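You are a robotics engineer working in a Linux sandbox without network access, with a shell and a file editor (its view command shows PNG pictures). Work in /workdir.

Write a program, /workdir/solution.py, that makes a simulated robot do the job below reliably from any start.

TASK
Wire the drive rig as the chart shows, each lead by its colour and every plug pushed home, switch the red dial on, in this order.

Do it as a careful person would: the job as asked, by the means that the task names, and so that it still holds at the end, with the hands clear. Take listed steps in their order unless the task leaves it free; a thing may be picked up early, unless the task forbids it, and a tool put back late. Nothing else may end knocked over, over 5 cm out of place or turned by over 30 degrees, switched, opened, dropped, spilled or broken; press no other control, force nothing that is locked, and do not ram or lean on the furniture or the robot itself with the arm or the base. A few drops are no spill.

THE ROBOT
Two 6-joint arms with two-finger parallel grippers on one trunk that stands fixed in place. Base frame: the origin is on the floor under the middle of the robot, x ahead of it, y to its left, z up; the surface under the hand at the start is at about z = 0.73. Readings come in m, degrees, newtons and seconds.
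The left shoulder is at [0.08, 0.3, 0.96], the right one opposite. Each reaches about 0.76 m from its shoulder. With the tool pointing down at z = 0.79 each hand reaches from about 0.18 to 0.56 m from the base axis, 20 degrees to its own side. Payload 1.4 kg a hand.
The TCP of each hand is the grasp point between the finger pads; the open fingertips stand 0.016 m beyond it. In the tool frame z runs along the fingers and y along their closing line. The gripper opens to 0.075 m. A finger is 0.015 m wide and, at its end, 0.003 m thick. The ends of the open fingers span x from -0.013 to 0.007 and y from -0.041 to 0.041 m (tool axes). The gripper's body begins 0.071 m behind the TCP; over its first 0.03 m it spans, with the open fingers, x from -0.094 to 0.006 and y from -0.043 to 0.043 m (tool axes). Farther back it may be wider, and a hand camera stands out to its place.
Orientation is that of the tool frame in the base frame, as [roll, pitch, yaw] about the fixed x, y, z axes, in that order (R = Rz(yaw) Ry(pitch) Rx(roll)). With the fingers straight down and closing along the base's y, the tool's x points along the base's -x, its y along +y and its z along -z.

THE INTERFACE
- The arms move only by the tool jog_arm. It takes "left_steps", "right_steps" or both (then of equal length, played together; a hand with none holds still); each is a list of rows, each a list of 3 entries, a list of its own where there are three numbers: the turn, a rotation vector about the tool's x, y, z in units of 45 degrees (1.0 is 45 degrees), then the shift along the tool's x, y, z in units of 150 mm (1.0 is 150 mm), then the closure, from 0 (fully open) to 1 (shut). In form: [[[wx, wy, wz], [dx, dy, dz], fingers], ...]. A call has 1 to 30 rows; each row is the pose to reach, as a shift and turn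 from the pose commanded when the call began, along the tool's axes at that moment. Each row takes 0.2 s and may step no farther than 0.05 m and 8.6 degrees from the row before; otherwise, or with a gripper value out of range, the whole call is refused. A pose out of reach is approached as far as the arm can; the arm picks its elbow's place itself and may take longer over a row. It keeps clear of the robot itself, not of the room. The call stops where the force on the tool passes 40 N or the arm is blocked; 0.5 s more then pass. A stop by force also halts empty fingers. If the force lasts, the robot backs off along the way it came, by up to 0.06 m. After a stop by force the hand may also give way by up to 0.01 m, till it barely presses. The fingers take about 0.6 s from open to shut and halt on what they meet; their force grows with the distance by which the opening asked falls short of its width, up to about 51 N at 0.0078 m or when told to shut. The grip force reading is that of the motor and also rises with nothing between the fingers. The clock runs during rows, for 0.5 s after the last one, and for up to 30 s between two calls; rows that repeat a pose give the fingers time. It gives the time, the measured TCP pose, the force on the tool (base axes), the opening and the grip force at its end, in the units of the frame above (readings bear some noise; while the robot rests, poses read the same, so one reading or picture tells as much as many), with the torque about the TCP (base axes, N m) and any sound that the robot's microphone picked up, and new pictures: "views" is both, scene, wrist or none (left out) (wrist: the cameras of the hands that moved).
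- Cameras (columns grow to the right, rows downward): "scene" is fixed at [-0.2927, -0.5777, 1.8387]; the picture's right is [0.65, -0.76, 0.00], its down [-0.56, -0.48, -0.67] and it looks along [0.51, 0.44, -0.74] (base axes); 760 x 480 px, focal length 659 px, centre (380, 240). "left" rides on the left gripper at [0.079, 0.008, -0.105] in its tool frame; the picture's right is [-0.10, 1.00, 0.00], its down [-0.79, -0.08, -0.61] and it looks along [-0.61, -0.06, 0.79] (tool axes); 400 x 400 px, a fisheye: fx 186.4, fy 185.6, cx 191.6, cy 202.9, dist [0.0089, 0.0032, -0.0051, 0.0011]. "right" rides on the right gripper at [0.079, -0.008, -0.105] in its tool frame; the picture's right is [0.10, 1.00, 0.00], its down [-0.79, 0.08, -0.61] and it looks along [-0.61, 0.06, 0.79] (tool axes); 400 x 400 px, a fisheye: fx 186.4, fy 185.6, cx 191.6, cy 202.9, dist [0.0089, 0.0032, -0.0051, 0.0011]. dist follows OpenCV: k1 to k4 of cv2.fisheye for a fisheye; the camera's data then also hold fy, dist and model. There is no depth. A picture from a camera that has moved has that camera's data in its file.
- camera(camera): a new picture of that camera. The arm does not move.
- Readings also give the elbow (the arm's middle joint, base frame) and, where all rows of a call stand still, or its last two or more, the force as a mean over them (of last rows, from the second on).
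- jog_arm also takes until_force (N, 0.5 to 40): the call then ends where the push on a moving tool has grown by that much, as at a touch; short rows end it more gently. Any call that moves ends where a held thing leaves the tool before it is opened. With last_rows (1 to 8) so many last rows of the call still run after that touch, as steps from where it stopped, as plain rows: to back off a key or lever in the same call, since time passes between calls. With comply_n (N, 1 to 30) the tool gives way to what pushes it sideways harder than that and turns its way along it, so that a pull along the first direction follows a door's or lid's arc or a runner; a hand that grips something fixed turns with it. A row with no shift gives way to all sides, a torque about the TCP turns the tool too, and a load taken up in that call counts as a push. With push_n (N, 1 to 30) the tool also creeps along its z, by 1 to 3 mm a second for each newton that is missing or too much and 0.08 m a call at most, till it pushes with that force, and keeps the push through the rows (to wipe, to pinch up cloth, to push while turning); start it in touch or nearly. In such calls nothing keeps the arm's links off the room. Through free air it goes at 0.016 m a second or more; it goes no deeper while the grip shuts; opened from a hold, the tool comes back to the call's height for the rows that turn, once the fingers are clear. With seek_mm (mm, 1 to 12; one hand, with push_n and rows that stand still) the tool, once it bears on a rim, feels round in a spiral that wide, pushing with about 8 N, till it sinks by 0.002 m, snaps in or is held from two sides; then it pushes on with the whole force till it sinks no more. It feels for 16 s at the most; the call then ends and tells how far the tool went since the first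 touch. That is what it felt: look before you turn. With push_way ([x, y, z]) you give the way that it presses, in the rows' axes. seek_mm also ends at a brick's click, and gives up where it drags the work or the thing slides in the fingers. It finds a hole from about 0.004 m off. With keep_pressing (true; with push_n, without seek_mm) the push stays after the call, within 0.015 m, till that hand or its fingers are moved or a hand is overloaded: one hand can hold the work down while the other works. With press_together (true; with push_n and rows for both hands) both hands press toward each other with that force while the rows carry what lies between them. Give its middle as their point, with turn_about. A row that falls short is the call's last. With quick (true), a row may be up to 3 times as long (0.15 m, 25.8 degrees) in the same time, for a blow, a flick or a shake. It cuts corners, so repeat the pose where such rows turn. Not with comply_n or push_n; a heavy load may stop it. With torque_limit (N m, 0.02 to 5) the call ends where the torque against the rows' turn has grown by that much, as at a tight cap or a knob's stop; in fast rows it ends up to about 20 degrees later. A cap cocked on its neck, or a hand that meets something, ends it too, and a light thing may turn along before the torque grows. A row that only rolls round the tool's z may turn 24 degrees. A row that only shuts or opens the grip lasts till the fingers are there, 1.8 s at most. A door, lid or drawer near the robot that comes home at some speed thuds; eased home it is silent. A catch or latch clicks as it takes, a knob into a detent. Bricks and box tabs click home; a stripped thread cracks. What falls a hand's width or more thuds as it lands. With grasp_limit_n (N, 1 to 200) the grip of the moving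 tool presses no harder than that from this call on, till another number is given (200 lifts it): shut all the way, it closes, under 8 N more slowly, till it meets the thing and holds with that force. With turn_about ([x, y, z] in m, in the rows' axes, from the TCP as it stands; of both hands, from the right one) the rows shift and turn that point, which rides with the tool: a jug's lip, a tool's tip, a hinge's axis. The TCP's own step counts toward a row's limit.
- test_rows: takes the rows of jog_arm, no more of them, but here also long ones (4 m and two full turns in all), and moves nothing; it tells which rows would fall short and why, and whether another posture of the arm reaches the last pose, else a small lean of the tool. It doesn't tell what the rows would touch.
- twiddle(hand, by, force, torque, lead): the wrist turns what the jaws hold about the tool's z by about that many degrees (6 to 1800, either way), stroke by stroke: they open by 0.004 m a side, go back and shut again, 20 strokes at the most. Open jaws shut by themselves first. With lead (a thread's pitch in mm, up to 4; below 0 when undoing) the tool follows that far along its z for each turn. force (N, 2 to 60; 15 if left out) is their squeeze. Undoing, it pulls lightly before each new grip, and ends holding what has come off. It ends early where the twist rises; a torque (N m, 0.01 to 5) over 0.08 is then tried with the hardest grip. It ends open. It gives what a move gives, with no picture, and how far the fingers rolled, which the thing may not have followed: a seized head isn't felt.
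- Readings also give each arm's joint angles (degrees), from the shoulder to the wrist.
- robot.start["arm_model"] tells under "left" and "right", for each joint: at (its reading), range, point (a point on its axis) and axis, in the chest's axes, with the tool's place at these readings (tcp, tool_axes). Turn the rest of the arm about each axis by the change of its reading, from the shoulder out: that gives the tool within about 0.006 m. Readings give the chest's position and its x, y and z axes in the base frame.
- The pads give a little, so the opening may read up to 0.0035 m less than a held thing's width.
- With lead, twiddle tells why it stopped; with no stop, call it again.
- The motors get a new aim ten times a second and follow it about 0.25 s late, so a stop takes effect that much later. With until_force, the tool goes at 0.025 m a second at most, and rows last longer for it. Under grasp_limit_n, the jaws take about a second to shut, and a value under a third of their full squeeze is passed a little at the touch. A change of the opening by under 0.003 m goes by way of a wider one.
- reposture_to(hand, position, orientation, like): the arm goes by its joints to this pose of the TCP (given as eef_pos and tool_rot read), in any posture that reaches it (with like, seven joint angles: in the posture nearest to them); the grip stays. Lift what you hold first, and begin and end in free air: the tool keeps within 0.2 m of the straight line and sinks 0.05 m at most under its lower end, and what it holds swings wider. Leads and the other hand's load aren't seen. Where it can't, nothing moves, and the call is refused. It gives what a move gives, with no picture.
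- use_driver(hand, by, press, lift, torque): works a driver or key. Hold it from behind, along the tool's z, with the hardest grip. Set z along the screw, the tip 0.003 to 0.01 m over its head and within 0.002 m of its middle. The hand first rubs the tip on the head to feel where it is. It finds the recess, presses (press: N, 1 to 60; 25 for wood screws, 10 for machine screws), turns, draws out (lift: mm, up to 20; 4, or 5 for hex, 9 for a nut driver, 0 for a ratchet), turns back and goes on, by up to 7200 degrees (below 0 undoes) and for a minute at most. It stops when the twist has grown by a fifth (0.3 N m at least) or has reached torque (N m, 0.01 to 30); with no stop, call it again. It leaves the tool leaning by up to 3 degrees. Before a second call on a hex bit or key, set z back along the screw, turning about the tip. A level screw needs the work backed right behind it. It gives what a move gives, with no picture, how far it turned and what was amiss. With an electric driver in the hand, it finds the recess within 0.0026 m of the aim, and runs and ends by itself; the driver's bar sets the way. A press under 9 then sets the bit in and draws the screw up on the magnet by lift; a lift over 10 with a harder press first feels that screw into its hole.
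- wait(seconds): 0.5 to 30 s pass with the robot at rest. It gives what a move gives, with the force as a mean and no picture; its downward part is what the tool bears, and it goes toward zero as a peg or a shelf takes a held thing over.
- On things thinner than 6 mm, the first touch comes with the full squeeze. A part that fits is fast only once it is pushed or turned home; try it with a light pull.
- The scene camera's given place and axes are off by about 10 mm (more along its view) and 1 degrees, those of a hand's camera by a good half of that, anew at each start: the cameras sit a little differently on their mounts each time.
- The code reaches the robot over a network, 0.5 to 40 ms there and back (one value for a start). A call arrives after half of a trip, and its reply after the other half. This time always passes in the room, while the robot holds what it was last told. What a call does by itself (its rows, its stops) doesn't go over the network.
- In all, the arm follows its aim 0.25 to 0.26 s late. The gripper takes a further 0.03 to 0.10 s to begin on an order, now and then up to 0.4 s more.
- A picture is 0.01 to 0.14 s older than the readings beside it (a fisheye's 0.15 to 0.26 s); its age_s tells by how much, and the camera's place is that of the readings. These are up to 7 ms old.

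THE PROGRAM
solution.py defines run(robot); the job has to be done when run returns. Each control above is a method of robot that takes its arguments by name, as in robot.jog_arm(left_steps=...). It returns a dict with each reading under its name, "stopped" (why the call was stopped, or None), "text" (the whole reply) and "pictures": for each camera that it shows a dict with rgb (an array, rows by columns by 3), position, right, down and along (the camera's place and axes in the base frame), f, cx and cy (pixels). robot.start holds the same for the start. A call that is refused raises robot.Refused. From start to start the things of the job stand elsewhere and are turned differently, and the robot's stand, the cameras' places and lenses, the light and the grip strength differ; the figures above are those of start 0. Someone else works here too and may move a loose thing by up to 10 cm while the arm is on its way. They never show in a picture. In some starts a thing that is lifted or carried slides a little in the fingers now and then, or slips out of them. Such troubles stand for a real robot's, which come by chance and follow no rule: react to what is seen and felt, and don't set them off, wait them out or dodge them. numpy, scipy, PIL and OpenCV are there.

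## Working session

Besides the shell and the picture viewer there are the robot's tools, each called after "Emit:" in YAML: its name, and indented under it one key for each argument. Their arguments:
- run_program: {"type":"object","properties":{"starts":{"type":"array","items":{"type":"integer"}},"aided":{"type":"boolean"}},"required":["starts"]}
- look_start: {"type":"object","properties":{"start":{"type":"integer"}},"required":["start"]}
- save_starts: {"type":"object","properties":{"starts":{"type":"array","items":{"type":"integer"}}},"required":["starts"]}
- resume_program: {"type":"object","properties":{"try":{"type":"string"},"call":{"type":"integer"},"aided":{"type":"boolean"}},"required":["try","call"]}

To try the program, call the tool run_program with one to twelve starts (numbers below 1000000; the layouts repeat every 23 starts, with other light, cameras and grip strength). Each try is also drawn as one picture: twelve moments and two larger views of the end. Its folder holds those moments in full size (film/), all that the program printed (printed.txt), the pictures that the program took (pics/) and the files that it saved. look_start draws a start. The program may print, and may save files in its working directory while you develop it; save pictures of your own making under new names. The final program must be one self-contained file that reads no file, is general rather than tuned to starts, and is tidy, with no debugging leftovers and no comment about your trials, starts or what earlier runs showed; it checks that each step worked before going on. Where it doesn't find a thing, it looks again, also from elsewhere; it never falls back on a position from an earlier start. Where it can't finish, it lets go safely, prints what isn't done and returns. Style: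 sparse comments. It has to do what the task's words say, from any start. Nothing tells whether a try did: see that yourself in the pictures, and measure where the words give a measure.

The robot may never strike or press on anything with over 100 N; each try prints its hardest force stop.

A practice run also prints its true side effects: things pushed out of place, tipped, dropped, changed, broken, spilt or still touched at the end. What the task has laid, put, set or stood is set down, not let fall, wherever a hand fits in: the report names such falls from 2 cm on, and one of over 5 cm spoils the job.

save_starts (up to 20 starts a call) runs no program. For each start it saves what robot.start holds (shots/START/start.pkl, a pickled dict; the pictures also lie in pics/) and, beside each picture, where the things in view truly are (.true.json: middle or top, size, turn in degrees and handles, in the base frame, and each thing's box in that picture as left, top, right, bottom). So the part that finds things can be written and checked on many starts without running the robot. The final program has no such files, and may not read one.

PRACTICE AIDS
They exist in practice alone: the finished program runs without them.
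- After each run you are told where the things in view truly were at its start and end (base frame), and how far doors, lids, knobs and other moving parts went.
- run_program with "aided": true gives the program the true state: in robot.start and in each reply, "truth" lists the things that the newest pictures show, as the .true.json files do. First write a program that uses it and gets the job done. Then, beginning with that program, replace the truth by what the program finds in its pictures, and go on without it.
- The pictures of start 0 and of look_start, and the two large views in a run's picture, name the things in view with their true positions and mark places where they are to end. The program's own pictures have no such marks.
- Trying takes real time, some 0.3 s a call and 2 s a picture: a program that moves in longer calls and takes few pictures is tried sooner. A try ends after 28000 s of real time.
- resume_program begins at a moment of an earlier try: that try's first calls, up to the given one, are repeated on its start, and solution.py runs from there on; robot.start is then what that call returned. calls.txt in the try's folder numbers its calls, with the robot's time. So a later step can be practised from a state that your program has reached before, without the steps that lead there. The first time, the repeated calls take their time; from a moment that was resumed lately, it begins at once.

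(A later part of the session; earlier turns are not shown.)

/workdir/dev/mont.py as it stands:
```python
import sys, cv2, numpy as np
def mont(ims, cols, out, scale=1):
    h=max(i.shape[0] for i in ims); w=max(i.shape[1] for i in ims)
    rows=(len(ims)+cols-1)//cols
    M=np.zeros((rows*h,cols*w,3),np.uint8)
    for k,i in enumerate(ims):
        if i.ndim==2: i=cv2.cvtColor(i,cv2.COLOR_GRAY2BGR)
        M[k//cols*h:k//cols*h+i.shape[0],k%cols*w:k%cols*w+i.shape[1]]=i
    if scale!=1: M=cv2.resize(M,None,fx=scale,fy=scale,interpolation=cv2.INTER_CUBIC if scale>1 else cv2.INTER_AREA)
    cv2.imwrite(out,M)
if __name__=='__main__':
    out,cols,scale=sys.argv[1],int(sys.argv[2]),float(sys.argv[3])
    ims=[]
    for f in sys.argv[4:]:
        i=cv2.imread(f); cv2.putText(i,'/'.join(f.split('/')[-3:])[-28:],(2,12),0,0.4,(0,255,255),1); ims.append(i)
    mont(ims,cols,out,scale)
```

```bash
cd /workdir/parts; cat e_plan.py c_plugs.py
```

```text
# ---------------------------------------------------------------- what lies on the mat

def apart(a, b):
    return np.linalg.norm(a[:2, 3] - b[:2, 3])


def lying(x, y):
    return frame([x, y, 7.4 * MM])


class Plug:
    """A loose plug; fresh tells that it was seen from near by since a lead was last moved."""

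    def __init__(self, colour, pose, trust, fresh):
        self.colour, self.pose, self.trust, self.fresh = colour, pose, trust, fresh

    @property
    def y(self):
        return self.pose[1, 3]


class Mat:
    """Where the loose plugs and the cords were last seen, and which sockets hold a plug."""

    def __init__(self):
        self.sightings = {colour: [] for colour in COLOURS}
        self.last_seen = {colour: np.array([-0.07, 0]) for colour in COLOURS}
        self.plugged, self.snags = {}, []
        self.cells = grid(np.arange(-0.21, -0.01, 0.003), np.arange(-0.39, 0.39, 0.003), [0.005])
        self.cords = {colour: np.zeros(len(self.cells), bool) for colour in COLOURS}

    def update(self, view):
        def distance(pose):
            return np.linalg.norm(pose[:3, 3] - view.pose[:3, 3])

        pixels = view.project(self.cells)
        seen = view.shows(pixels) & (np.linalg.norm(self.cells - view.pose[:3, 3], axis=-1) < 0.28)
        for colour, old in self.sightings.items():
            self.cords[colour][seen] = sample(view.coloured(colour), pixels)[seen] > 0.5
            new = [Plug(colour, pose, score * min(1, 0.22 / distance(pose)), distance(pose) < NEAR)
                   for score, pose in find_plugs(view, colour, self.plugged, [plug.pose for plug in old])]
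            for plug in old:
                again = [other for other in new if apart(other.pose, plug.pose) < 0.015]
                if not again:
                    plain = view.shows(view.project(apply(plug.pose, CORNERS * PLUG_HALF))).all()
                    if plain and distance(plug.pose) < 0.27:
                        plug.trust, plug.fresh = 0.5 * plug.trust, False
                        self.last_seen[colour] = plug.pose[:2, 3]
                    new.append(plug)
                elif not again[0].fresh and again[0].trust < plug.trust:
                    new = [other for other in new if other not in again] + [plug]
            self.sightings[colour] = sorted([plug for plug in new if plug.trust > 0.5], key=lambda p: -p.trust)[:4]

    def loose(self, *colours):
        return [plug for colour in colours or COLOURS for plug in self.sightings[colour][:self.lacking(colour)]]

    def lacking(self, colour):
        return 2 - list(self.plugged.values()).count(colour)

    def unseen(self):
        return [colour for colour in COLOURS if len(self.loose(colour)) < self.lacking(colour)]

    def take(self, plug):
        self.last_seen[plug.colour] = plug.pose[:2, 3]
        for colour, sightings in self.sightings.items():
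            self.sightings[colour] = [other for other in sightings if other is not plug]
            for other in sightings:
                other.fresh = False

    def room(self, spots, colour):
        """Free width beside each place for a plug, with the plugs and cords of the other leads in mind."""
        things = [self.cells[self.cords[other], :2] for other in COLOURS if other != colour]
        things += [apply(plug.pose, grid([-0.02, 0, 0.02], [-0.007, 0.007], [0]))[:, :2]
                   for plug in self.loose() if plug.colour != colour]
        things += [grid(np.arange(-0.1, 0, 0.01), [SOCKET_Y[socket]]) for socket in self.plugged]
        off = np.abs(np.vstack(things + [[[1, 1]]]) - spots[:, None])
        return np.hypot(2 * np.maximum(off[..., 0] - 0.02, 0), off[..., 1]).min(1)

    def clearance(self, plug, grip):
        """How far the fingers keep from the rig and from other plugs when they take a plug at grip."""
        z, forward, outward = grid(np.arange(-45, 17, 5) * MM, np.linspace(0, 1, 5), np.linspace(-1, 1, 7)).T
        front = np.interp(z, FINGER[:3, 2], FINGER[:3, 0])
        outside = np.interp(-z, -FINGER[4:, 2], FINGER[4:, 1]) + OPENING / 2
        points = apply(grasp_pose(grip, LEANS[0]), np.c_[7 * MM + forward * (front - 7 * MM), outward * outside, z])
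        boxes = [(frame([0.035, 0, 0]), [0.035, 0.335, 0.072])]
        boxes += [(shifted(seated(socket), -0.01 * EX), PLUG_HALF) for socket in self.plugged]
        boxes += [(other.pose, PLUG_HALF) for other in self.loose() if apart(other.pose, plug.pose) > 0.01]
        return min((np.abs(apply(inverse(pose), points)) - half).max(1).min() for pose, half in boxes)


# ---------------------------------------------------------------- planning

# With a grip, the plug is dragged by that spot of itself or its cord, and place is where the spot goes.
Move = namedtuple("Move", "plug place socket grip", defaults=(None, None))
LEANS, LEAN_COSTS = np.array([27, 36, 16]) * DEG, np.array([0, 0.3, 0.4])


def fingertips_at(place, yaw, lean, back):
    """The tool pose whose lowest fingertip corner lies back behind place."""
    lowest = turn(-lean * EY) @ [-7 * MM, 0, -16 * MM]
    return frame(place - turn(yaw * EZ) @ (lowest + back * EX), tool_axes(lean, yaw))


def grasp_pose(plug, lean):
    return fingertips_at(plug[:3, 3] * [1, 1, 0] + 2 * MM * EZ, heading(plug), lean, 7 * MM)


def dial_grasp(angle, lean):
    return fingertips_at(DIAL - 14 * MM * EZ, angle, lean, 2 * MM)


class Planner:
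    """Chooses moves that neither drag a lead nor twist it nor hang a cord over a loose plug."""

    def __init__(self, arms, mat, chart):
        self.arms, self.mat = arms, mat
        self.sockets = {colour: sorted(sockets, key=SOCKET_Y.get) for colour, sockets in chart.items()}
        self.known_reach, self.lead = {}, None

    def reach(self, pose):
        """The cost of taking a plug in this pose, by arm and lean."""
        key = tuple(np.round(pose[:2, 3] / 0.005)) + (round(heading(pose) / DEG),)
        if key not in self.known_reach:
            reached = [[arm.reaches(grasp_pose(pose, lean)) for lean in LEANS] for arm in self.arms]
            side = (self.arms[0].rig @ pose)[1, 3]
            self.known_reach[key] = np.where(reached, LEAN_COSTS + np.maximum([[-side], [side]], 0), np.inf)
        return self.known_reach[key]

    def hand_for(self, *poses):
        costs = np.max([self.reach(pose) for pose in poses], 0)
        if not np.isfinite(costs.min()):
            return None
        arm, lean = np.unravel_index(costs.argmin(), costs.shape)
        return self.arms[arm], LEANS[lean]

    def pairs(self, colour):
        """A lead's loose plugs, each with its socket."""
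        return list(zip(sorted(self.mat.loose(colour), key=lambda plug: plug.y),
                        [socket for socket in self.sockets[colour] if socket not in self.mat.plugged]))

    def choose_lead(self, colours):
        """Leads with far to go come first, unless they would cover others that have."""
        ways = [(plug, abs(SOCKET_Y[socket] - plug.y)) for colour in colours for plug, socket in self.pairs(colour)]

        def hindrance(colour):
            right, left = (SOCKET_Y[socket] for socket in self.sockets[colour])
            return sum(-way if plug.colour == colour else way * (right + 0.02 < plug.y < left - 0.02)
                       for plug, way in ways)

        if self.lead not in colours:
            self.lead = min(colours, key=hindrance)
        return self.lead

    def next_move(self, colours):
        lead = self.choose_lead(colours)
        for plug in self.mat.loose(lead):
            if abs(heading(plug.pose)) > 85 * DEG or not self.hand_for(plug.pose, lying(-0.08, plug.y)):
                return self.freeing(plug)
        short = [Move(plug, seated(socket), socket) for colour in colours if colour != lead
                 for plug, socket in self.pairs(colour)
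                 if abs(plug.y - SOCKET_Y[socket]) < 0.07 and self.hand_for(plug.pose, seated(socket))]
        move = short[0] if short else self.walk(lead)
        move = (move.socket and self.clearing(move)) or move
        return self.freeing(move.plug) if self.hemmed_in(move.plug) else move

    def hemmed_in(self, plug):
        overhung = plug.pose[0, 3] > -0.1 and any(abs(plug.y - SOCKET_Y[socket]) < 0.014 for socket in self.mat.plugged)
        snagged = any(apart(plug.pose, snag) < 0.01 for snag in self.mat.snags)
        return overhung or snagged or self.mat.clearance(plug, plug.pose) < -2 * MM

    def place_near(self, pose, colour, least=0.0):
        places = [(cost + 25 * apart(place, pose), place) for place, cost in self.places(colour)
                  if apart(place, pose) > least and all(apart(place, plug.pose) > 0.033 or plug.pose is pose
                                                        for plug in self.mat.loose(colour))]
        return min(places, key=lambda option: option[0], default=(0, lying(-0.1, pose[1, 3])))[1]

    def freeing(self, plug):
        """A drag, by the body or else by the cord, that brings a plug into the open and turns it toward the rig."""
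        yaw, options = heading(plug.pose), []
        spot = self.place_near(plug.pose, plug.colour, 0.02)
        for back, askew in grid([0, 9, 18, 30, 40], [0, -25, 25, 180, 155, 205]):
            offset = frame(-back * MM * EX, turn(askew * DEG * EZ))
            grip, skew = plug.pose @ offset, abs(np.sin(askew * DEG))
            cost = back / 20 + skew * (10 if back < 18 else 2) + 8 * ramp(self.mat.clearance(plug, grip), 2 * MM, -8 * MM)
            cost += 2 * sum(apart(grip, snag) < 0.012 for snag in self.mat.snags)
            for swing in (90, 45, 15):
                place = spot @ frame(rotation=turn((yaw - np.clip(yaw, -swing * DEG, swing * DEG)) * EZ)) @ offset
                place = shifted(place, min(-0.06 - place[0, 3], 0) * EX)
                options.append((cost - swing / 60, Move(plug, place, None, grip)))
        for _, move in sorted(options, key=lambda option: option[0]):
            if max(abs(heading(move.grip)), abs(heading(move.place))) < 100 * DEG and self.hand_for(move.grip, move.place):
                return move
        raise Trouble(f"no hand reaches the {plug.colour} plug")

    def clearing(self, move):
        """A move that takes a loose plug from under the cord that move will hang up, if there is one."""
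        line = SOCKET_Y[move.socket]
        lines = np.array([y for socket, y in SOCKET_Y.items() if socket not in self.mat.plugged])
        for plug, socket in (pair for colour in self.sockets for pair in self.pairs(colour)):
            if plug is not move.plug and abs(plug.y - line) < 0.024 and plug.pose[0, 3] > -0.15:
                spots = grid([-0.06], plug.y + np.arange(-0.1, 0.101, 0.004))
                ys = spots[:, 1]
                room = np.minimum(self.mat.room(spots, plug.colour), np.abs(ys - line) - 0.004)
                for mate in self.mat.loose(plug.colour):
                    if mate is not plug:
                        room = np.minimum(room, (ys - mate.y) * np.sign(plug.y - mate.y) - 0.008)
                costs = (4 * ramp(room, 0.033, 0) + 8 * np.abs(ys - plug.y) + 2 * np.abs(ys - SOCKET_Y[socket])
                         + ramp(np.abs(ys[:, None] - lines).min(1), 0.036, 0.02) + 9 * (np.abs(ys - line) < 0.028))
                place = lying(*spots[costs.argmin()])
                if self.hand_for(plug.pose, place):
                    return Move(plug, place)
        return None

    def places(self, colour):
        """Places where a plug can be set down, and what speaks against each."""
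        places = []
        for x in (-0.06, -0.1):
            spots = grid([x], np.arange(-0.375, 0.376, 0.005))
            room = self.mat.room(spots, colour)
            for first in range(0, len(spots), 4):
                best = first + room[first:first + 4].argmax()
                if room[best] > 0.012:
                    places.append((lying(*spots[best]), 5 * ramp(room[best], 0.045, 0.012) ** 3 + 25 * (-0.06 - x)))
        return places

    def walk(self, colour):
        """The first of the cheapest moves that walk a lead to its sockets, plug by plug."""
        sockets, loose, places = self.sockets[colour], [plug for plug, _ in self.pairs(colour)], self.places(colour)
        poses = [seated(socket) for socket in sockets] + [plug.pose for plug in loose] + [pose for pose, _ in places]
        xy, reach = np.array(poses)[:, :2, 3], np.array([self.reach(pose).ravel() for pose in poses])
        carry = np.maximum(reach[:, None], reach).min(2) + 1
        carry += np.r_[0, 0, [np.inf] * len(loose), [cost for _, cost in places]]
        carry[:2] = np.inf
        span, order = np.linalg.norm(xy[:, None] - xy, axis=2), xy[:, 1] - xy[:, None, 1]
        strain = (np.maximum(span - 0.24, 0) / 0.06) ** 2 + 20 * (order < 0.033) + 1.5 * ramp(np.abs(order), 0.06, 0.03)
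        to_go = np.full(span.shape, np.inf)
        to_go[0, 1] = 0
        for _ in range(8):
            after = to_go + strain
            to_go = np.minimum(to_go, np.minimum((carry[:, :, None] + after).min(1), (after[:, None] + carry).min(2)))
        unplugged = iter((2, 3))
        right, left = (k if socket in self.mat.plugged else next(unplugged) for k, socket in enumerate(sockets))
        options = np.array([carry[right] + after[:, left], carry[left] + after[right]])
        if not np.isfinite(options.min()):
            raise Trouble(f"no hand reaches the {colour} lead")
        end, to = np.unravel_index(options.argmin(), options.shape)
        trace("walk cost %.2f" % options.min())  # DEV
        return Move(loose[(right, left)[end] - 2], poses[to], sockets[to] if to < 2 else None)


# ---------------------------------------------------------------- plugs

CORNERS = grid(*[[-1, 1]] * 3)
PIN_TIP = frame((PLUG_HALF[0] + PIN_LENGTH) * EX)


def plug_outline(eye):
    """Points on the outline of a plug's body as seen from eye, their edges' directions and the way outward."""
    core, outline = PLUG_HALF - PLUG_ROUNDING, []
    for axis, count in enumerate((7, 5, 5)):
        i, j = (axis + 1) % 3, (axis + 2) % 3
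        for side_i, side_j in itertools.product((-1, 1), repeat=2):
            if (side_i * eye[i] > core[i]) != (side_j * eye[j] > core[j]):
                for share in np.linspace(-0.8, 0.8, count):
                    point = np.roll([share, side_i, side_j], axis) * core
                    out = unit(np.cross(np.eye(3)[axis], point - eye))
                    out *= np.sign(out @ point)
                    outline.append((point + PLUG_ROUNDING * out, np.eye(3)[axis], out))
    if unit(eye)[0] < -0.72:
        for angle in np.arctan2(eye[2], eye[1]) + np.linspace(-85, 85, 9) * DEG:
            radial = np.array([0, np.cos(angle), np.sin(angle)])
            outline.append((SLEEVE_RADIUS * radial - PLUG_HALF * EX, np.cross(EX, radial), -radial))
    return (np.array(column) for column in zip(*outline))


def overlap(view, evidence, poses):
    """For each pose of a plug, the evidence summed over its body's image, and that image's area."""
    centres = view.project(poses[:, :3, 3])
    arms = poses[:, :3, :3].transpose(0, 2, 1) * (PLUG_HALF - 0.4 * MM)[:, None]
    arms = (view.project(poses[:, None, :3, 3] + arms) - view.project(poses[:, None, :3, 3] - arms)) / 2
    normals = unit(arms[..., ::-1] * [1, -1])
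    widths = np.abs(normals @ arms.transpose(0, 2, 1)).sum(2)
    size = np.abs(arms).sum(1).max()
    step = max(size / 14, 0.7)
    low, high = centres.min(0) - size, centres.max(0) + size
    pixels = grid(np.arange(low[0], high[0], step), np.arange(low[1], high[1], step))
    depth = (normals @ pixels.T - normals @ centres[..., None]).astype(np.float32)
    inside = np.clip(0.5 - (np.abs(depth) - widths[..., None].astype(np.float32)).max(1) / step, 0, 1)
    return inside @ sample(evidence, pixels) * step ** 2, inside.sum(1) * step ** 2


def fit_plug(view, coloured, pose, spread):
    """Refines a plug's pose on the edges of its body; spread is in the plug's own axes."""
    def placed(x):
        return pose @ frame(x[:3], turn(x[3:]))

    x = np.zeros(6)
    for reach in (3, 2, 1.5, 1.5):
        camera = inverse(placed(x)) @ view.pose
        points, along, out = plug_outline(camera[:3, 3])
        pixels, normals = edge_normals(view, camera, points, along, -out)
        inner, outer = pixels + 2 * normals, pixels - (reach + 0.5) * normals
        channels = 0.6 * unit(sample(view.smooth, inner) - sample(view.smooth, outer))
        found, strength = find_edges(view.smooth, pixels, normals, channels, reach)
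        step = sample(coloured, found + 2 * normals) - sample(coloured, found - 2.5 * normals)
        free = ~behind(np.array([[[-30, -3.4, -3.4], [-16, 3.4, 3.4]]]) * MM, camera[:3, 3], points)
        free &= view.shows(pixels + 2 * normals)
        weights = 4 * ramp(strength, 4, 14) * ramp(step, -0.2, 0.5) * free

        def residuals(x):
            return ((view.project(apply(placed(x), points)) - found) * normals).sum(1)

        x, _ = solve(residuals, x, weights, np.diag(spread) ** 2, reach / 2)
    return placed(x), (weights * (np.abs(residuals(x)) < 0.8)).sum() / (4 * max(free.sum(), 8))


def tail_face(view, plug, margin):
    """The picture of a plug's rear face with the dark sleeve, five columns to a millimetre of height."""
    across, heights = np.arange(-14, 15) * 0.4, np.arange(-6 - 5 * margin, 32 + 5 * margin) * 0.2
    points = grid([0], across, heights).reshape(len(across), -1, 3) * MM - PLUG_HALF * EX
    return np.log(sample(view.value, view.project(apply(plug, points))) + 8)


def between_pads(held):
    along = unit(held[:3, 0] * [1, 0, 1])
    across = EY * np.sign(held[1, 1])
    return frame(held[:3, 3] * [1, 0, 1], np.array([along, across, np.cross(along, across)]).T)


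def tail_evidence(view, coloured, pose):
    """How well a dark sleeve and a cord show behind a plug."""
    fan = np.array([[[-21 - r * np.cos(a), r * np.sin(a), -0.1 * r] for r in (4, 7, 10, 13, 16)]
                    for a in np.arange(-36, 37, 9) * DEG]) * MM
    cord = sample(coloured, view.project(apply(pose, fan))).mean(1).max()
    sleeve = view.project(apply(pose, np.array([[-16, 0, 1], [-18, 0, 1], [-20, 0, 1]]) * MM))
    body = sample(view.value, view.project(apply(pose, np.array([[-6, 0, 7], [0, 0, 7], [6, 0, 7]]) * MM))).mean()
    return cord + 0.5 * ramp(sample(view.value, sleeve).mean() / body, 0.8, 0.4)


def find_plugs(view, colour, taken=(), expected=()):
    """Poses of the plugs of one colour that lie loose, each with a score; taken are sockets that hold one."""
    coloured, pixels, eye = view.coloured(colour), view.all_pixels(), view.pose[:3, 3]
    ground = view.on_level(pixels, 0.008)
    distance = np.linalg.norm(ground - eye, axis=-1)
    on_mat = (-0.21 < ground[..., 0]) & (ground[..., 0] < -0.002) & (np.abs(ground[..., 1]) < 0.395)
    known = view.shows(pixels) & on_mat & (distance < 0.36)
    for socket in taken:
        known &= plug_cover(view, seated(socket), view.pose) == 0
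    coloured = coloured * known
    solid = cv2.morphologyEx((coloured > 0.4).astype(np.uint8), cv2.MORPH_CLOSE, np.ones((2, 2), np.uint8))
    thickness = cv2.distanceTransform(solid, cv2.DIST_L2, 5) * distance / view.focal[0]
    peaks = (thickness > 0.0052) & (thickness >= cv2.dilate(thickness, np.ones((13, 13), np.uint8)) - 0.0008)
    centres = cv2.connectedComponentsWithStats(peaks.astype(np.uint8))[3][1:]
    evidence, plugs = (2 * coloured - known).astype(np.float32), []
    centres = centres[np.argsort(-sample(thickness, centres))[:8]]
    spots = list(view.on_level(centres, 0.0075))
    spots += [pose[:3, 3] * [1, 1, 0] + 0.0075 * EZ for pose in expected
              if sample(known.astype(np.uint8), view.project(pose[None, :3, 3]))[0]]
    for spot in spots:
        poses = np.array([frame(spot + [x, y, 0], turn(yaw * EZ)) for x, y, yaw in
                          grid(np.arange(-4, 5, 2) * MM, np.arange(-4, 5, 2) * MM, np.arange(0, 180, 12) * DEG)])
        pose = poses[overlap(view, evidence, poses)[0].argmax()]
        pose = max(pose, pose @ frame(rotation=turn(np.pi * EZ)), key=lambda p: tail_evidence(view, coloured, p))
        pose, fit = fit_plug(view, coloured, pose, np.r_[4 * MM, 4 * MM, 0.4 * MM, 3 * DEG, 2 * DEG, 15 * DEG])
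        inside, area = overlap(view, evidence, pose[None])
        filled, tail = inside[0] / area[0], tail_evidence(view, coloured, pose)
        if filled > 0.15 and fit > 0.35:
            plugs.append((filled + fit + 0.5 * tail, pose))
    kept = []
    for score, pose in sorted(plugs, key=lambda plug: -plug[0]):
        if all(np.linalg.norm(pose[:3, 3] - other[:3, 3]) > 0.014 for _, other in kept):
            kept.append((score, pose))
    return kept


def plug_cover(view, pose, camera, margin=1.5 * MM):
    corners = view.project(apply(pose, CORNERS * (PLUG_HALF + margin)), camera)
    cover = np.zeros(view.rgb.shape[:2], np.uint8)
    return cv2.fillConvexPoly(cover, cv2.convexHull(corners.round().astype(np.int32)), 1)


def seated(socket):
    return frame([-PLUG_HALF[0], SOCKET_Y[socket], SOCKET_Z])


def is_home(view, colour, socket):
    home, coloured = seated(socket), view.coloured(colour)
    if np.linalg.norm(home[:3, 3] - view.pose[:3, 3]) > NEAR:
        return False
    pose, fit = fit_plug(view, coloured, home, np.r_[4 * MM, 0.7 * MM, 0.3 * MM, 5 * DEG, 1 * DEG, 1 * DEG])
    inside, area = overlap(view, coloured.astype(np.float32), pose[None])
    trace("home?", socket, fmt(difference(pose, home)[:3]), "%.2f %.2f" % (fit, inside[0] / area[0]))  # DEV
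    return fit > 0.25 and inside[0] > 0.3 * area[0] and np.linalg.norm(difference(pose, home)[:3]) < 4.5 * MM
```

```bash
cd /workdir/runs/017_start30; awk '$1>=375 && $1<=500' trace.txt | grep -v settle | cut -c1-170
```

```text
375 pushed PORT 3 19 2 -2.1  ERR [1.9 -0.5 0.2] true yaw -0 pitch -1
376   locate left [-0.3 -0.0 -0.0 0.0 -0.1 0.0] sd [0.2 0.2 0.2 0.1 0.3 0.1] q 0.76
376 hold 0.0141 [-15.6 17.8 32.7 0.5 -1.5 -0.3] rise 0.0 0.92  ERR [-0.5 -0.7 -0.3] true yaw -0 pitch -1
377 pushed PORT 3 22 2 -1.9  ERR [1.9 -0.5 0.2] true yaw -0 pitch -1
378   locate left [-0.4 0.2 0.1 0.0 0.2 -0.0] sd [0.2 0.2 0.2 0.1 0.3 0.1] q 0.75
378 hold 0.0141 [-15.5 17.8 32.7 0.8 -1.5 -0.4] rise 0.0 0.92  ERR [-0.5 -0.7 -0.3] true yaw -0 pitch -1
380   locate left [2.1 1.9 -0.4 -0.1 0.0 0.4] sd [0.2 0.2 0.2 0.1 0.3 0.1] q 0.73
380 hold 0.0141 [-15.6 17.3 31.9 -0.8 -4.0 1.0] rise -0.4 0.91  ERR [-0.5 -0.2 -0.1] true yaw 1 pitch -4
382   locate left [-2.1 -1.9 0.1 0.0 0.3 -0.3] sd [0.3 0.2 0.3 0.0 0.4 0.1] q 0.76
382 hold 0.0141 [-32.3 14.9 35.2 -0.8 -4.3 0.8] rise -0.2 0.89  ERR [-0.3 -0.4 0.2] true yaw 1 pitch -4
384   locate left [-0.3 -0.1 0.5 -0.0 0.1 -0.1] sd [0.2 0.2 0.3 0.1 0.3 0.1] q 0.81
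384 hold 0.0141 [-27.6 18.1 34.2 0.2 -0.2 0.2] rise 0.0 0.91  ERR [-0.6 -0.2 0.2] true yaw 1 pitch 0
384   miss [0.4 -0.2 -0.3 -0.2 0.2 -0.2]
386 pushed PORT 3 13 2 -2.3  ERR [1.9 -0.5 0.2] true yaw -0 pitch -1
387   locate left [-0.3 0.1 -0.2 0.1 -0.3 0.0] sd [0.2 0.2 0.2 0.1 0.4 0.1] q 0.74
387 hold 0.0141 [-15.8 17.8 32.9 0.6 -1.3 -0.2] rise 0.2 0.91  ERR [-0.7 -0.7 -0.1] true yaw -0 pitch -1
388 pushed PORT 3 16 2 -2.2  ERR [1.9 -0.5 0.2] true yaw -0 pitch -1
389   locate left [-0.2 0.2 0.0 0.0 0.0 -0.0] sd [0.2 0.2 0.2 0.1 0.3 0.1] q 0.73
389 hold 0.0141 [-15.6 17.8 32.7 0.8 -1.5 -0.3] rise 0.0 0.92  ERR [-0.5 -0.7 -0.3] true yaw -0 pitch -1
390 pushed PORT 3 19 2 -2.3  ERR [0.9 -0.5 0.2] true yaw -0 pitch -1
391   locate left [-0.2 0.3 -0.0 -0.0 0.2 0.0] sd [0.2 0.2 0.2 0.1 0.4 0.1] q 0.73
391 hold 0.0141 [-15.7 17.8 32.9 0.9 -1.3 -0.4] rise 0.0 0.91  ERR [-1.7 -0.6 -0.1] true yaw -0 pitch -1
392 pushed PORT 3 22 2 -2.0  ERR [0.9 -0.5 0.2] true yaw -0 pitch -1
393   locate left [-0.2 -0.4 -0.1 0.0 -0.1 0.0] sd [0.2 0.2 0.2 0.1 0.3 0.1] q 0.74
393 hold 0.0141 [-15.4 17.8 32.8 0.9 -1.6 -0.4] rise 0.0 0.91  ERR [-1.3 -0.7 -0.2] true yaw -0 pitch -1
395   locate left [2.2 2.0 -0.1 -0.1 0.1 0.4] sd [0.2 0.2 0.2 0.1 0.4 0.1] q 0.75
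395 hold 0.0141 [-15.5 17.3 32.0 -0.7 -4.0 0.9] rise -0.2 0.89  ERR [-1.5 -0.2 0.0] true yaw 1 pitch -4
397   locate left [-2.4 -2.1 0.1 -0.0 0.3 -0.4] sd [0.3 0.2 0.3 0.0 0.4 0.1] q 0.75
397 hold 0.0141 [-32.6 14.6 34.7 -0.9 -4.0 0.6] rise -0.2 0.89  ERR [-1.6 0.3 0.7] true yaw 1 pitch -4
399   locate left [-0.6 -0.4 0.5 -0.0 0.0 -0.0] sd [0.2 0.2 0.3 0.1 0.3 0.1] q 0.76
399 hold 0.0141 [-28.3 17.2 34.1 0.0 0.2 -0.3] rise 0.0 0.91  ERR [-2.2 -0.1 0.1] true yaw -0 pitch 0
399   miss [1.1 0.9 -1.8 -0.0 -0.2 0.3]
401   locate left [0.2 0.3 -0.3 0.1 -0.1 -0.0] sd [0.2 0.2 0.3 0.1 0.3 0.1] q 0.82
401 hold 0.0141 [-28.3 18.0 32.3 -0.2 -0.0 0.1] rise 0.0 0.90  ERR [-1.3 -0.4 0.3] true yaw 1 pitch 0
401   miss [1.1 -0.0 -0.1 0.2 0.0 -0.1]
403 pushed PORT 3 13 2 -2.4  ERR [0.9 -0.5 0.2] true yaw -0 pitch -1
404   locate left [-0.2 0.2 -0.0 0.0 -0.1 -0.1] sd [0.2 0.2 0.2 0.1 0.3 0.1] q 0.73
404 hold 0.0141 [-15.8 17.8 32.9 0.2 -1.1 -0.2] rise 0.2 0.92  ERR [-1.8 -0.7 -0.1] true yaw -0 pitch -1
405 pushed PORT 3 16 2 -2.4  ERR [0.9 -0.5 0.2] true yaw -0 pitch -1
406   locate left [-0.2 -0.1 0.1 -0.0 -0.0 0.0] sd [0.2 0.2 0.2 0.1 0.4 0.1] q 0.73
406 hold 0.0141 [-15.8 17.8 32.9 0.3 -1.0 -0.3] rise 0.0 0.92  ERR [-1.7 -0.6 -0.1] true yaw -0 pitch -1
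407 pushed PORT 3 19 2 -2.2  ERR [-0.2 0.5 0.2] true yaw -0 pitch -1
408   locate left [-0.1 -0.0 -0.3 0.0 -0.1 0.1] sd [0.2 0.2 0.2 0.1 0.3 0.1] q 0.71
408 hold 0.0141 [-15.4 17.8 32.7 0.3 -1.6 -0.3] rise 0.2 0.91  ERR [-2.4 0.3 -0.3] true yaw -0 pitch -1
409 pushed PORT 3 22 2 -1.9  ERR [-0.2 0.5 0.2] true yaw -0 pitch -1
410   locate left [-0.3 0.2 -0.1 0.1 -0.1 -0.0] sd [0.2 0.2 0.2 0.1 0.4 0.1] q 0.71
410 hold 0.0141 [-15.4 17.8 32.6 0.6 -1.7 -0.3] rise 0.2 0.91  ERR [-2.4 0.3 -0.4] true yaw -0 pitch -1
412   locate left [1.8 2.0 -0.3 -0.1 0.1 0.4] sd [0.2 0.2 0.2 0.1 0.3 0.1] q 0.72
412 hold 0.0141 [-15.6 17.3 32.0 -1.0 -4.0 1.1] rise -0.2 0.89  ERR [-2.6 -0.2 -0.0] true yaw 1 pitch -4
414   locate left [-1.8 -1.8 0.4 -0.0 0.2 -0.3] sd [0.3 0.3 0.3 0.0 0.4 0.1] q 0.78
414 hold 0.0141 [-32.0 14.9 35.4 -1.2 -4.3 1.1] rise -0.2 0.91  ERR [-3.0 -0.4 0.4] true yaw 1 pitch -4
416   locate left [-0.5 -0.4 0.2 -0.0 0.0 -0.1] sd [0.2 0.2 0.3 0.0 0.3 0.1] q 0.82
416 hold 0.0141 [-27.6 18.7 32.5 0.2 -0.2 0.2] rise 0.0 0.89  ERR [-2.6 0.3 -0.5] true yaw 1 pitch 0
416   miss [0.4 0.0 0.6 -0.2 0.2 -0.2]
418 pushed PORT 3 13 2 -2.5  ERR [-0.2 0.5 0.2] true yaw -0 pitch -1
419   locate left [-0.1 -0.2 -0.0 0.1 -0.2 0.0] sd [0.2 0.2 0.2 0.1 0.3 0.1] q 0.73
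419 hold 0.0141 [-15.8 17.7 32.9 0.5 -1.3 -0.2] rise 0.0 0.91  ERR [-2.7 0.2 -0.1] true yaw -0 pitch -1
420 pushed PORT 3 16 2 -2.1  ERR [-1.2 0.5 0.2] true yaw -0 pitch -1
421   locate left [-0.3 0.3 -0.5 0.0 0.1 -0.0] sd [0.2 0.2 0.2 0.1 0.3 0.1] q 0.75
421 hold 0.0141 [-15.6 17.8 32.8 0.4 -1.4 -0.3] rise 0.0 0.91  ERR [-3.6 0.3 -0.2] true yaw -0 pitch -1
422 pushed PORT 3 19 2 -1.7  ERR [-2.2 0.5 0.2] true yaw -0 pitch -2
423   locate left [-0.3 0.0 0.5 0.0 -0.1 0.0] sd [0.2 0.2 0.2 0.1 0.3 0.1] q 0.74
423 hold 0.0141 [-15.1 17.8 32.6 0.7 -2.1 -0.4] rise 0.0 0.92  ERR [-4.1 0.3 -0.4] true yaw -0 pitch -2
424 pushed PORT 3 22 2 -1.7  ERR [-2.2 0.5 0.2] true yaw -0 pitch -2
425   locate left [-0.4 0.0 0.1 -0.0 0.1 -0.0] sd [0.2 0.2 0.2 0.1 0.3 0.1] q 0.74
425 hold 0.0141 [-15.3 17.8 32.6 0.5 -1.9 -0.3] rise 0.0 0.91  ERR [-4.2 0.3 -0.4] true yaw -0 pitch -2
427   locate left [2.2 2.3 -0.4 -0.2 0.1 0.3] sd [0.2 0.2 0.2 0.1 0.3 0.1] q 0.73
427 hold 0.0141 [-15.4 17.3 32.0 -1.2 -4.1 1.0] rise -0.4 0.90  ERR [-4.4 -0.2 -0.0] true yaw 1 pitch -4
429   locate left [-2.4 -2.6 0.3 0.1 0.3 -0.3] sd [0.3 0.2 0.3 0.0 0.4 0.1] q 0.76
429 hold 0.0141 [-32.2 11.4 37.0 -1.6 -4.4 0.6] rise -0.2 0.91  ERR [-4.3 0.1 0.0] true yaw 1 pitch -4
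431   locate left [-0.2 -0.2 -0.0 0.0 -0.1 0.1] sd [0.2 0.2 0.3 0.1 0.3 0.1] q 0.79
431 hold 0.0141 [-28.5 18.4 32.0 -0.2 -0.1 -0.0] rise 0.0 0.90  ERR [-4.4 -0.0 0.0] true yaw -0 pitch 0
431   miss [1.3 -1.2 1.2 0.2 0.1 0.0]
433   locate left [0.1 0.1 0.1 -0.1 0.1 -0.1] sd [0.2 0.2 0.3 0.1 0.3 0.1] q 0.81
433 hold 0.0141 [-27.2 17.2 34.1 -0.1 0.0 -0.1] rise 0.0 0.89  ERR [-4.2 -0.2 0.1] true yaw -0 pitch 0
433   miss [0.0 0.1 -0.8 0.1 -0.0 0.1]
435   locate left [-0.0 -0.0 0.2 -0.0 -0.0 0.0] sd [0.2 0.2 0.3 0.1 0.3 0.1] q 0.79
435 hold 0.0141 [-27.7 17.2 32.6 0.1 0.3 -0.0] rise 0.0 0.90  ERR [-3.6 -0.2 -0.4] true yaw -0 pitch 0
435   miss [0.5 0.1 0.7 -0.1 -0.3 0.0]
437 pushed PORT 3 13 2 -2.7  ERR [-1.2 0.5 0.2] true yaw -0 pitch -1
438   locate left [-0.0 0.2 0.1 0.1 -0.1 -0.0] sd [0.2 0.2 0.2 0.1 0.3 0.1] q 0.75
438 hold 0.0141 [-15.9 17.7 33.1 0.7 -0.9 -0.2] rise 0.2 0.92  ERR [-3.9 0.2 0.1] true yaw -0 pitch -1
439 pushed PORT 3 16 2 -3.0  ERR [-1.2 0.5 -0.8] true yaw -0 pitch 0
440   locate left [0.1 0.4 -0.1 -0.0 -0.2 0.1] sd [0.2 0.2 0.2 0.1 0.3 0.1] q 0.74
440 hold 0.0141 [-16.0 17.7 33.0 0.8 -0.8 -0.3] rise -0.2 0.92  ERR [-4.0 0.2 -1.0] true yaw -0 pitch 0
441 pushed PORT 3 19 2 -2.0  ERR [-2.2 0.5 0.2] true yaw -0 pitch -1
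442   locate left [-0.6 -0.2 -0.4 0.0 -0.0 -0.1] sd [0.2 0.2 0.2 0.1 0.4 0.1] q 0.72
442 hold 0.0141 [-15.8 17.8 32.9 0.7 -1.2 -0.3] rise 0.2 0.91  ERR [-4.8 0.3 -0.1] true yaw -0 pitch -1
443 REPLY stopped in row 16 (left hand): the force on the tool passed its limit at 40 N (the readings are from after the stop); the commanded pose is now the measured one
443 pushed PORT 3 22 2 -2.1  ERR [-1.2 0.5 -0.8] true yaw -0 pitch 0
444   locate left [-1.4 -1.7 0.1 0.5 -0.1 -0.2] sd [0.2 0.2 0.2 0.1 0.3 0.1] q 0.76
444 hold 0.0141 [-16.6 18.0 33.3 0.8 -0.3 -0.4] rise -0.2 0.91  ERR [-4.6 0.5 -0.7] true yaw -0 pitch 0
446   locate left [1.5 1.6 -0.3 -0.5 0.1 0.3] sd [0.2 0.2 0.2 0.1 0.3 0.1] q 0.74
446 hold 0.0141 [-16.8 17.3 32.0 -1.1 -3.5 1.1] rise -0.4 0.91  ERR [-4.8 -0.2 -1.0] true yaw 1 pitch -3
448   locate left [-0.9 -0.4 0.3 0.0 0.1 -0.2] sd [0.2 0.2 0.3 0.0 0.4 0.1] q 0.75
448 hold 0.0141 [-22.8 20.8 36.0 -0.7 -6.3 1.8] rise 0.0 0.91  ERR [-4.7 0.4 -0.0] true yaw 2 pitch -6
448 TROUBLE the red plug does not go into PORT 3
450   locate left [-0.3 0.4 0.4 0.0 0.3 -0.1] sd [0.3 0.4 0.5 0.1 0.4 0.1] q 0.80
450 hold 0.0141 [-53.3 79.1 35.3 0.6 -2.5 0.8] rise 0.0 0.91  ERR [-4.6 1.0 0.3] true yaw 1 pitch -2
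455   locate left [1.4 1.3 -0.3 0.1 -0.2 0.3] sd [0.4 0.3 0.3 0.1 0.3 0.1] q 0.76
455 walk cost 2.00
455 plan red [-58.1 260.0 7.4 3.2 0.2 -8.2] -> Y MOTOR  False
457   locate left [-1.5 0.7 0.2 -0.1 0.0 0.2] sd [0.6 0.3 0.4 0.1 0.3 0.2] q 0.83
457 walk cost 2.00
457 plan red [-41.1 70.2 7.5 0.0 1.7 -1.5] -> [-69.0 10.0] DRAG [-50.1 70.5 7.7 0.0 1.7 -1.5] True
460   locate right [-5.1 -0.0 -0.1 -0.0 0.0 -0.0] sd [0.3 0.3 0.3 0.1 0.2 0.1] q 0.89
460 hover [-42.5 71.0 7.5 0.6 0.3 -2.4] ERR [-5.9 0.7 -1.5] true yaw -1 pitch 7
464 drag grip 0.0138
469   locate right [-3.1 1.0 -0.3 0.0 0.0 0.1] sd [0.4 0.3 0.4 0.1 0.2 0.1] q 0.88
469 walk cost 2.00
469 plan red [-62.9 26.2 7.5 0.1 0.6 -19.9] -> PORT 3  True
471   locate right [-1.5 -1.1 -0.1 -0.0 -0.1 -0.2] sd [0.3 0.3 0.4 0.1 0.2 0.1] q 0.86
471 hover [-63.3 26.1 7.5 -0.2 -0.0 -21.8] ERR [-6.2 0.0 0.5] true yaw -21 pitch 0
473   locate right [-0.3 0.1 0.1 -0.0 0.1 -0.1] sd [0.3 0.3 0.5 0.1 0.4 0.1] q 0.84
473 near [-63.3 26.2 7.5 -0.2 -0.4 -22.7] 0.63 ERR [-6.1 0.2 0.5] true yaw -21 pitch 0
478   locate right [1.0 -0.6 0.9 0.0 0.0 -0.2] sd [0.3 0.3 0.5 0.1 0.4 0.1] q 0.76
478 bad grip 0.0138 [9.4 4.2 5.7 0.7 -1.9 -0.7]
482   locate right [-1.1 0.1 -0.7 -0.1 0.1 0.0] sd [0.3 0.3 0.4 0.1 0.2 0.1] q 0.87
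482 TROUBLE the fingers did not close well on the red plug
482 walk cost 2.00
482 plan red [-55.5 31.4 7.5 -0.1 0.2 -21.9] -> [-78.0 5.0] DRAG [-72.2 38.1 7.5 -0.1 0.2 -21.9] True
484   locate right [0.4 0.0 0.2 -0.0 -0.0 0.0] sd [0.3 0.3 0.4 0.1 0.2 0.1] q 0.88
484 hover [-60.7 33.2 7.5 1.1 -0.0 -20.8] ERR [-6.5 0.1 -0.5] true yaw -22 pitch 2
488 REPLY stopped in row 1 (right hand): the force on the tool passed its limit at 40 N (the readings are from after the stop); the commanded pose is now the measured one
488 drag grip 0.0024
493   locate right [-2.2 1.2 -0.1 -0.0 -0.0 0.2] sd [0.4 0.3 0.4 0.1 0.2 0.1] q 0.88
493 walk cost 2.00
493 plan red [-34.8 23.7 7.5 1.1 -0.1 -26.9] -> PORT 3  True
495   locate right [-0.9 1.4 -0.1 0.0 -0.2 0.1] sd [0.3 0.2 0.3 0.1 0.2 0.1] q 0.85
495 hover [-35.3 23.4 7.5 1.1 0.1 -27.5] ERR [-6.2 0.1 0.5] true yaw -27 pitch 0
497   locate right [-0.3 0.3 0.1 -0.1 0.1 -0.0] sd [0.3 0.2 0.4 0.1 0.4 0.1] q 0.82
497 near [-34.7 23.4 7.6 0.6 -0.7 -28.4] 0.75 ERR [-5.6 0.1 0.6] true yaw -27 pitch 0
```

```bash
cd /workdir/runs/017_start30; awk '$1>=350 && $1<=375' trace.txt | grep -v "settle\|locate" | cut -c1-150; echo ...; awk '$1>=497 && $1<=620' trace.txt | grep -v "settle\|locate" | cut -c1-150; cat ../../dev/lib.py ../../dev/see.py
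```

```text
350 hold 0.0141 [-63.8 262.1 31.8 0.3 -0.2 0.2] rise 0.4 0.98  ERR [-1.2 0.1 -0.2] true yaw -0 pitch 1
355 walk cost 2.09
355 plan red [-58.9 196.8 7.4 -2.7 0.3 -16.5] -> PORT 3  True
357 hover [-59.1 197.5 7.5 -0.8 0.0 -16.0] ERR [-0.2 -0.5 0.5] true yaw -15 pitch 0
359 near [-58.8 197.2 7.5 -1.3 -0.5 -16.2] 0.80 ERR [0.2 -0.8 0.5] true yaw -15 pitch 0
363 gripped 0.0141 [-58.7 197.1 7.7 -0.0 -0.8 -16.1] held [0.1 -0.4 13.3 -180.0 -26.8 179.9] ERR [0.3 -0.9 -0.3] true yaw -15 pitch 0
365 hold 0.0141 [-41.5 16.3 33.6 -0.0 0.0 -0.5] rise -0.2 0.92  ERR [0.6 0.1 -0.4] true yaw -0 pitch 0
367 hold 0.0141 [-28.1 18.3 34.0 -0.1 -0.1 0.1] rise 0.0 0.92  ERR [1.0 -0.0 -0.0] true yaw 1 pitch 0
367   miss [0.9 -0.3 -0.8 0.1 0.1 -0.1]
369 hold 0.0141 [-27.6 17.6 33.6 -0.0 0.0 0.0] rise 0.0 0.91  ERR [0.5 0.2 -0.4] true yaw 1 pitch 0
369   miss [0.4 0.4 -0.4 0.0 -0.0 -0.0]
371 pushed PORT 3 13 2 -2.3  ERR [2.9 -0.5 0.2] true yaw -0 pitch -1
372 hold 0.0141 [-15.7 17.7 32.8 0.8 -1.3 -0.2] rise -0.2 0.92  ERR [0.3 -0.7 -0.2] true yaw -0 pitch -1
373 pushed PORT 3 16 2 -2.4  ERR [2.9 -0.5 0.2] true yaw -0 pitch -1
374 hold 0.0141 [-15.7 17.8 32.8 0.6 -1.2 -0.4] rise 0.0 0.93  ERR [0.3 -0.6 -0.2] true yaw -0 pitch -1
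375 pushed PORT 3 19 2 -2.1  ERR [1.9 -0.5 0.2] true yaw -0 pitch -1
...
497 near [-34.7 23.4 7.6 0.6 -0.7 -28.4] 0.75 ERR [-5.6 0.1 0.6] true yaw -27 pitch 0
502 gripped 0.0141 [-35.1 22.5 7.7 0.0 -0.3 -28.8] held [-2.4 0.1 13.3 180.0 -26.8 -180.0] ERR [-6.1 0.2 -0.3] true yaw -28 pitch 0
504 hold 0.0141 [-43.6 17.0 28.5 -0.8 0.8 -0.0] rise -0.4 0.95  ERR [-6.6 0.7 0.5] true yaw 1 pitch 1
506 hold 0.0141 [-30.8 17.3 32.7 -0.4 0.3 -0.1] rise -0.2 0.93  ERR [-5.8 -0.1 0.7] true yaw 1 pitch 0
506   miss [3.6 0.8 0.6 0.4 -0.3 0.1]
508 hold 0.0141 [-27.6 17.6 32.9 0.0 0.3 -0.2] rise -0.2 0.94  ERR [-6.5 0.2 -0.1] true yaw 1 pitch 0
508   miss [0.4 0.5 0.4 -0.0 -0.3 0.2]
510 REPLY None | heard: snap
510 pushed PORT 3 13 2 -1.1 SNAP ERR [-5.2 0.5 0.2] true yaw 1 pitch -2
515 walk cost 1.00
515 plan red [-61.9 249.0 7.5 -0.7 -0.8 50.7] -> Y MOTOR  False
518 walk cost 1.00
518 plan red [-60.8 247.9 7.5 -1.3 -0.2 49.6] -> Y MOTOR  True
520 hover [-60.3 249.3 7.5 -0.6 -0.3 47.9] ERR [-5.8 0.3 0.5] true yaw 49 pitch 0
522 near [-60.8 249.2 7.4 -1.0 -0.7 48.3] 0.86 ERR [-6.3 0.1 0.4] true yaw 49 pitch 0
527 gripped 0.0141 [-61.4 249.3 7.2 0.1 -1.1 48.4] held [-0.6 -0.3 13.1 -180.0 -26.3 179.9] ERR [-6.9 0.2 0.2] true yaw 49 pitch 0
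529 hold 0.0141 [-32.6 233.1 37.5 0.5 -2.7 1.5] rise 0.6 0.83  ERR [-6.2 -0.3 0.5] true yaw 2 pitch -3
531 hold 0.0141 [-22.9 234.8 36.2 1.1 -2.9 1.5] rise 0.6 0.83  ERR [-6.6 0.3 0.2] true yaw 2 pitch -3
531   miss [-4.2 -5.4 -4.2 -1.2 2.9 -1.5]
533 hold 0.0141 [-24.5 230.2 34.3 -0.4 -0.6 0.2] rise 0.6 0.82  ERR [-6.2 -0.3 0.3] true yaw 1 pitch -1
533   miss [-2.7 -0.2 -1.3 0.4 0.6 -0.2]
535 hold 0.0141 [-26.4 230.2 33.6 -0.2 -0.1 -0.1] rise 0.2 0.85  ERR [-7.1 -0.2 0.6] true yaw 1 pitch 0
535   miss [-0.8 -0.2 -0.5 0.2 0.1 0.1]
537 REPLY None | heard: snap
537 pushed Y MOTOR 13 2 -0.5 SNAP ERR [-5.9 0.4 0.2] true yaw -0 pitch -1
542 walk cost 1.00
542 plan green [-66.2 126.1 7.5 -0.8 -0.6 0.1] -> X MOTOR  True
544 hover [-65.6 127.5 7.5 -0.7 0.0 -3.6] ERR [-6.4 0.5 0.5] true yaw -1 pitch 0
546 near [-64.2 127.1 7.6 -1.1 0.3 -2.8] 0.49 ERR [-5.0 0.1 0.6] true yaw -1 pitch 0
551 gripped 0.0141 [-64.4 126.6 7.6 -0.2 0.6 -2.0] held [3.0 -0.6 12.8 -180.0 -28.4 179.8] ERR [-5.2 0.6 -0.4] true yaw -1 pitch -1
553 hold 0.0141 [-36.9 299.0 36.8 0.4 -2.9 1.7] rise 0.4 0.99  ERR [-4.9 -0.3 -1.2] true yaw 2 pitch -4
555 hold 0.0141 [-23.6 299.3 37.6 0.7 -3.5 1.3] rise 0.4 0.99  ERR [-5.5 -0.1 -1.4] true yaw 2 pitch -4
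555   miss [-3.6 -4.9 -5.8 -0.8 3.5 -1.3]
557 hold 0.0141 [-25.2 296.2 34.1 0.1 -0.7 0.4] rise 0.2 0.99  ERR [-5.2 -0.2 -1.9] true yaw 1 pitch -1
557   miss [-2.0 -1.4 -1.2 -0.1 0.7 -0.4]
559 hold 0.0141 [-26.6 296.1 33.0 0.1 -0.2 0.2] rise 0.2 0.99  ERR [-5.6 0.7 -2.0] true yaw 1 pitch -1
559   miss [-0.6 -1.2 0.1 -0.1 0.2 -0.2]
561 hold 0.0141 [-26.8 294.8 32.9 -0.3 -0.2 -0.2] rise 0.2 0.99  ERR [-5.8 0.3 -2.1] true yaw -0 pitch 0
561   miss [-0.4 0.3 0.2 0.3 0.2 0.2]
563 pushed X MOTOR 13 2 -3.1  ERR [-2.2 0.5 0.2] true yaw -0 pitch -1
564 hold 0.0141 [-16.3 295.1 31.3 -0.4 -0.7 -0.2] rise 0.2 0.99  ERR [-5.3 0.6 -1.7] true yaw -0 pitch -1
565 pushed X MOTOR 16 2 -2.6  ERR [-3.2 0.5 0.2] true yaw -0 pitch -1
566 hold 0.0141 [-16.2 295.3 31.4 -0.3 -0.6 -0.3] rise 0.2 0.99  ERR [-6.3 0.8 -1.6] true yaw -0 pitch -1
567 pushed X MOTOR 19 2 10.6  ERR [-17.2 -0.7 0.2] true yaw 1 pitch -2
568 hold 0.0141 [-14.5 296.4 31.1 -0.6 -3.9 1.0] rise 0.6 0.99  ERR [-18.5 0.7 -1.9] true yaw 1 pitch -2
570 hold 0.0141 [-14.8 295.8 29.8 -1.3 -8.4 2.2] rise 0.6 0.99  ERR [-18.8 0.1 -1.2] true yaw 2 pitch -7
572 hold 0.0141 [-44.6 296.9 30.2 -0.5 -7.9 2.4] rise 0.8 0.99 SLID ERR [-17.6 2.5 -0.8] true yaw 1 pitch -6
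574 hold 0.0141 [-47.4 296.3 33.0 0.4 1.7 1.1] rise -0.2 1.00  ERR [-18.5 1.0 -2.0] true yaw -0 pitch 3
574   miss [20.3 -1.8 1.7 -0.4 -1.7 -1.1]
576 hold 0.0141 [-47.6 297.2 33.8 0.6 4.0 0.1] rise -0.4 0.99  ERR [-17.7 1.9 -2.2] true yaw -1 pitch 5
576 TROUBLE the green plug cannot be aimed
578 hold 0.0141 [-54.5 303.3 33.8 0.3 -2.3 1.2] rise 0.0 1.00  ERR [-19.5 1.0 -1.2] true yaw 1 pitch -1
583 walk cost 1.00
583 plan green [-22.0 304.0 7.5 0.2 0.2 25.1] -> [-69.0 300.0] DRAG [-30.1 300.2 7.6 0.2 0.2 25.1] True
585 hover [-20.6 304.0 7.5 -3.0 0.0 25.3] ERR [10.5 0.7 0.5] true yaw 28 pitch 0
587 REPLY stopped in row 2 (left hand): the force on the tool passed its limit at 40 N (the readings are from after the stop); the commanded pose is n
589 drag grip 0.0138
594 walk cost 1.00
594 plan green [-43.9 293.7 7.4 -2.5 -0.0 18.8] -> X MOTOR  True
596 hover [-42.9 293.5 7.5 -3.2 -0.1 16.0] ERR [10.1 0.5 0.5] true yaw 20 pitch 0
598 near [-44.0 293.4 7.3 -3.3 -0.3 19.2] 0.56 ERR [8.9 0.3 0.3] true yaw 20 pitch 0
602 gripped 0.0141 [-43.8 292.3 7.3 -0.4 -0.9 19.5] held [-0.1 -0.3 12.5 180.0 -26.9 180.0] ERR [8.2 0.2 -0.7] true yaw 21 pitch 0
604 hold 0.0141 [-35.9 292.7 33.7 -0.4 -1.1 -0.0] rise 0.8 0.96 SLID ERR [7.0 1.5 0.7] true yaw 1 pitch -1
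606 hold 0.0141 [-24.9 293.5 33.0 -0.5 -0.5 -0.2] rise 0.0 1.00  ERR [8.1 1.2 1.0] true yaw 1 pitch 0
606   miss [-2.3 1.6 -0.0 0.5 0.5 0.2]
608 hold 0.0141 [-26.6 295.4 32.6 0.0 -0.1 -0.3] rise -0.2 1.00  ERR [8.4 2.2 0.6] true yaw 2 pitch 0
608   miss [-0.6 -0.3 0.6 -0.0 0.1 0.3]
610 REPLY None | heard: snap
610 pushed X MOTOR 13 2 -2.3 SNAP ERR [9.8 0.6 0.2] true yaw 2 pitch -1
615 walk cost 1.00
615 plan orange [-64.1 -126.8 7.5 -0.0 0.8 -0.4] -> LAMP  False
618 walk cost 1.00
618 plan orange [-58.1 -125.7 7.6 -1.2 -0.5 0.4] -> LAMP  True
620 hover [-58.1 -125.8 7.5 -0.6 -0.3 -0.3] 
import sys,pickle,glob
sys.path.insert(0,'/workdir/dev')
exec(''.join(open(f'/workdir/parts/{p}.py').read() for p in('a_base','b_vision','c_plugs','c2_chart','d_arm')))
run=None
exec(open('/workdir/dev/hook.py').read())
from mont import mont
def folder(n): 
    n=str(n); return glob.glob('/workdir/runs/%s'%(n if '_' in n else '%03d_start%s'%(int(n.split(':')[0]),n.split(':')[1]) if ':' in n else '%03d_*'%int(n)))[0]
def load(n): return pickle.load(open(folder(n)+'/log.pkl','rb'))
def unpack(r):
    r=dict(r); r['pictures']={k:dict(v,rgb=cv2.imdecode(v['rgb'],1)) for k,v in r['pictures'].items()}; return r
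def pic(L,i,cam=None):
    p=unpack(L[i][2])['pictures']; return p[cam] if cam else list(p.values())[0]
def draw(view,scale,crop=None,plugs=(),marks=False,points=(),label=''):
    im=cv2.resize(view.rgb[:,:,::-1].copy(),None,fx=scale,fy=scale,interpolation=cv2.INTER_CUBIC)
    def dots(P,c,r=1):
        for u in view.project(P):
            if np.abs(u).max()<2000: cv2.circle(im,tuple(((u+.5)*scale*16-8).round().astype(int).tolist()),int(r*16),c,-1,cv2.LINE_AA,4)
    if view.pose is not None:
        for p in plugs:
            pts=list(plug_outline((inverse(p)@view.pose)[:3,3]))[0]; dots(apply(p,pts),(255,0,255),.8); dots(apply(p,[[.0232,0,0]]),(255,255,0),1.3)
        if marks: dots(MARKS.points,(0,255,0),.6)
        if len(points): dots(np.array(points),(0,255,255))
    im=im[::-1,::-1]
    if crop: im=im[int(crop[1]*scale):int(crop[3]*scale),int(crop[0]*scale):int(crop[2]*scale)]
    im=np.ascontiguousarray(im); cv2.putText(im,label,(2,16),0,0.55,(0,255,255),1); return im
# see.py run cols scale crop idx... ; idx: n, a-b; flags m (marks) r (raw)
from lib import *
L,N=load(sys.argv[1]); cols,scale,crop=int(sys.argv[2]),float(sys.argv[3]),eval(sys.argv[4]); idx=[]
for a in sys.argv[5:]:
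    if '-' in a: x,y=a.split('-'); idx+=[i for i in range(int(x),min(int(y)+1,len(L))) if L[i][2]['pictures']]
    elif a.isdigit(): idx.append(int(a))
ims=[]
for i in idx:
    while not L[i][2]['pictures']: i-=1
    v=View(pic(L,i)); plugs=[];pts=[]
    for n in N:
        if n['call']==i and 'pose' in n and 'r' not in sys.argv: v.pose=n['pose']; plugs+=list(n.get('plugs',[])); pts+=list(n.get('points',[]))
    ims.append(draw(v,scale,crop,plugs,'m' in sys.argv,pts,str(i)))
mont(ims,cols,'/workdir/v/a.png'); print(len(ims))
```

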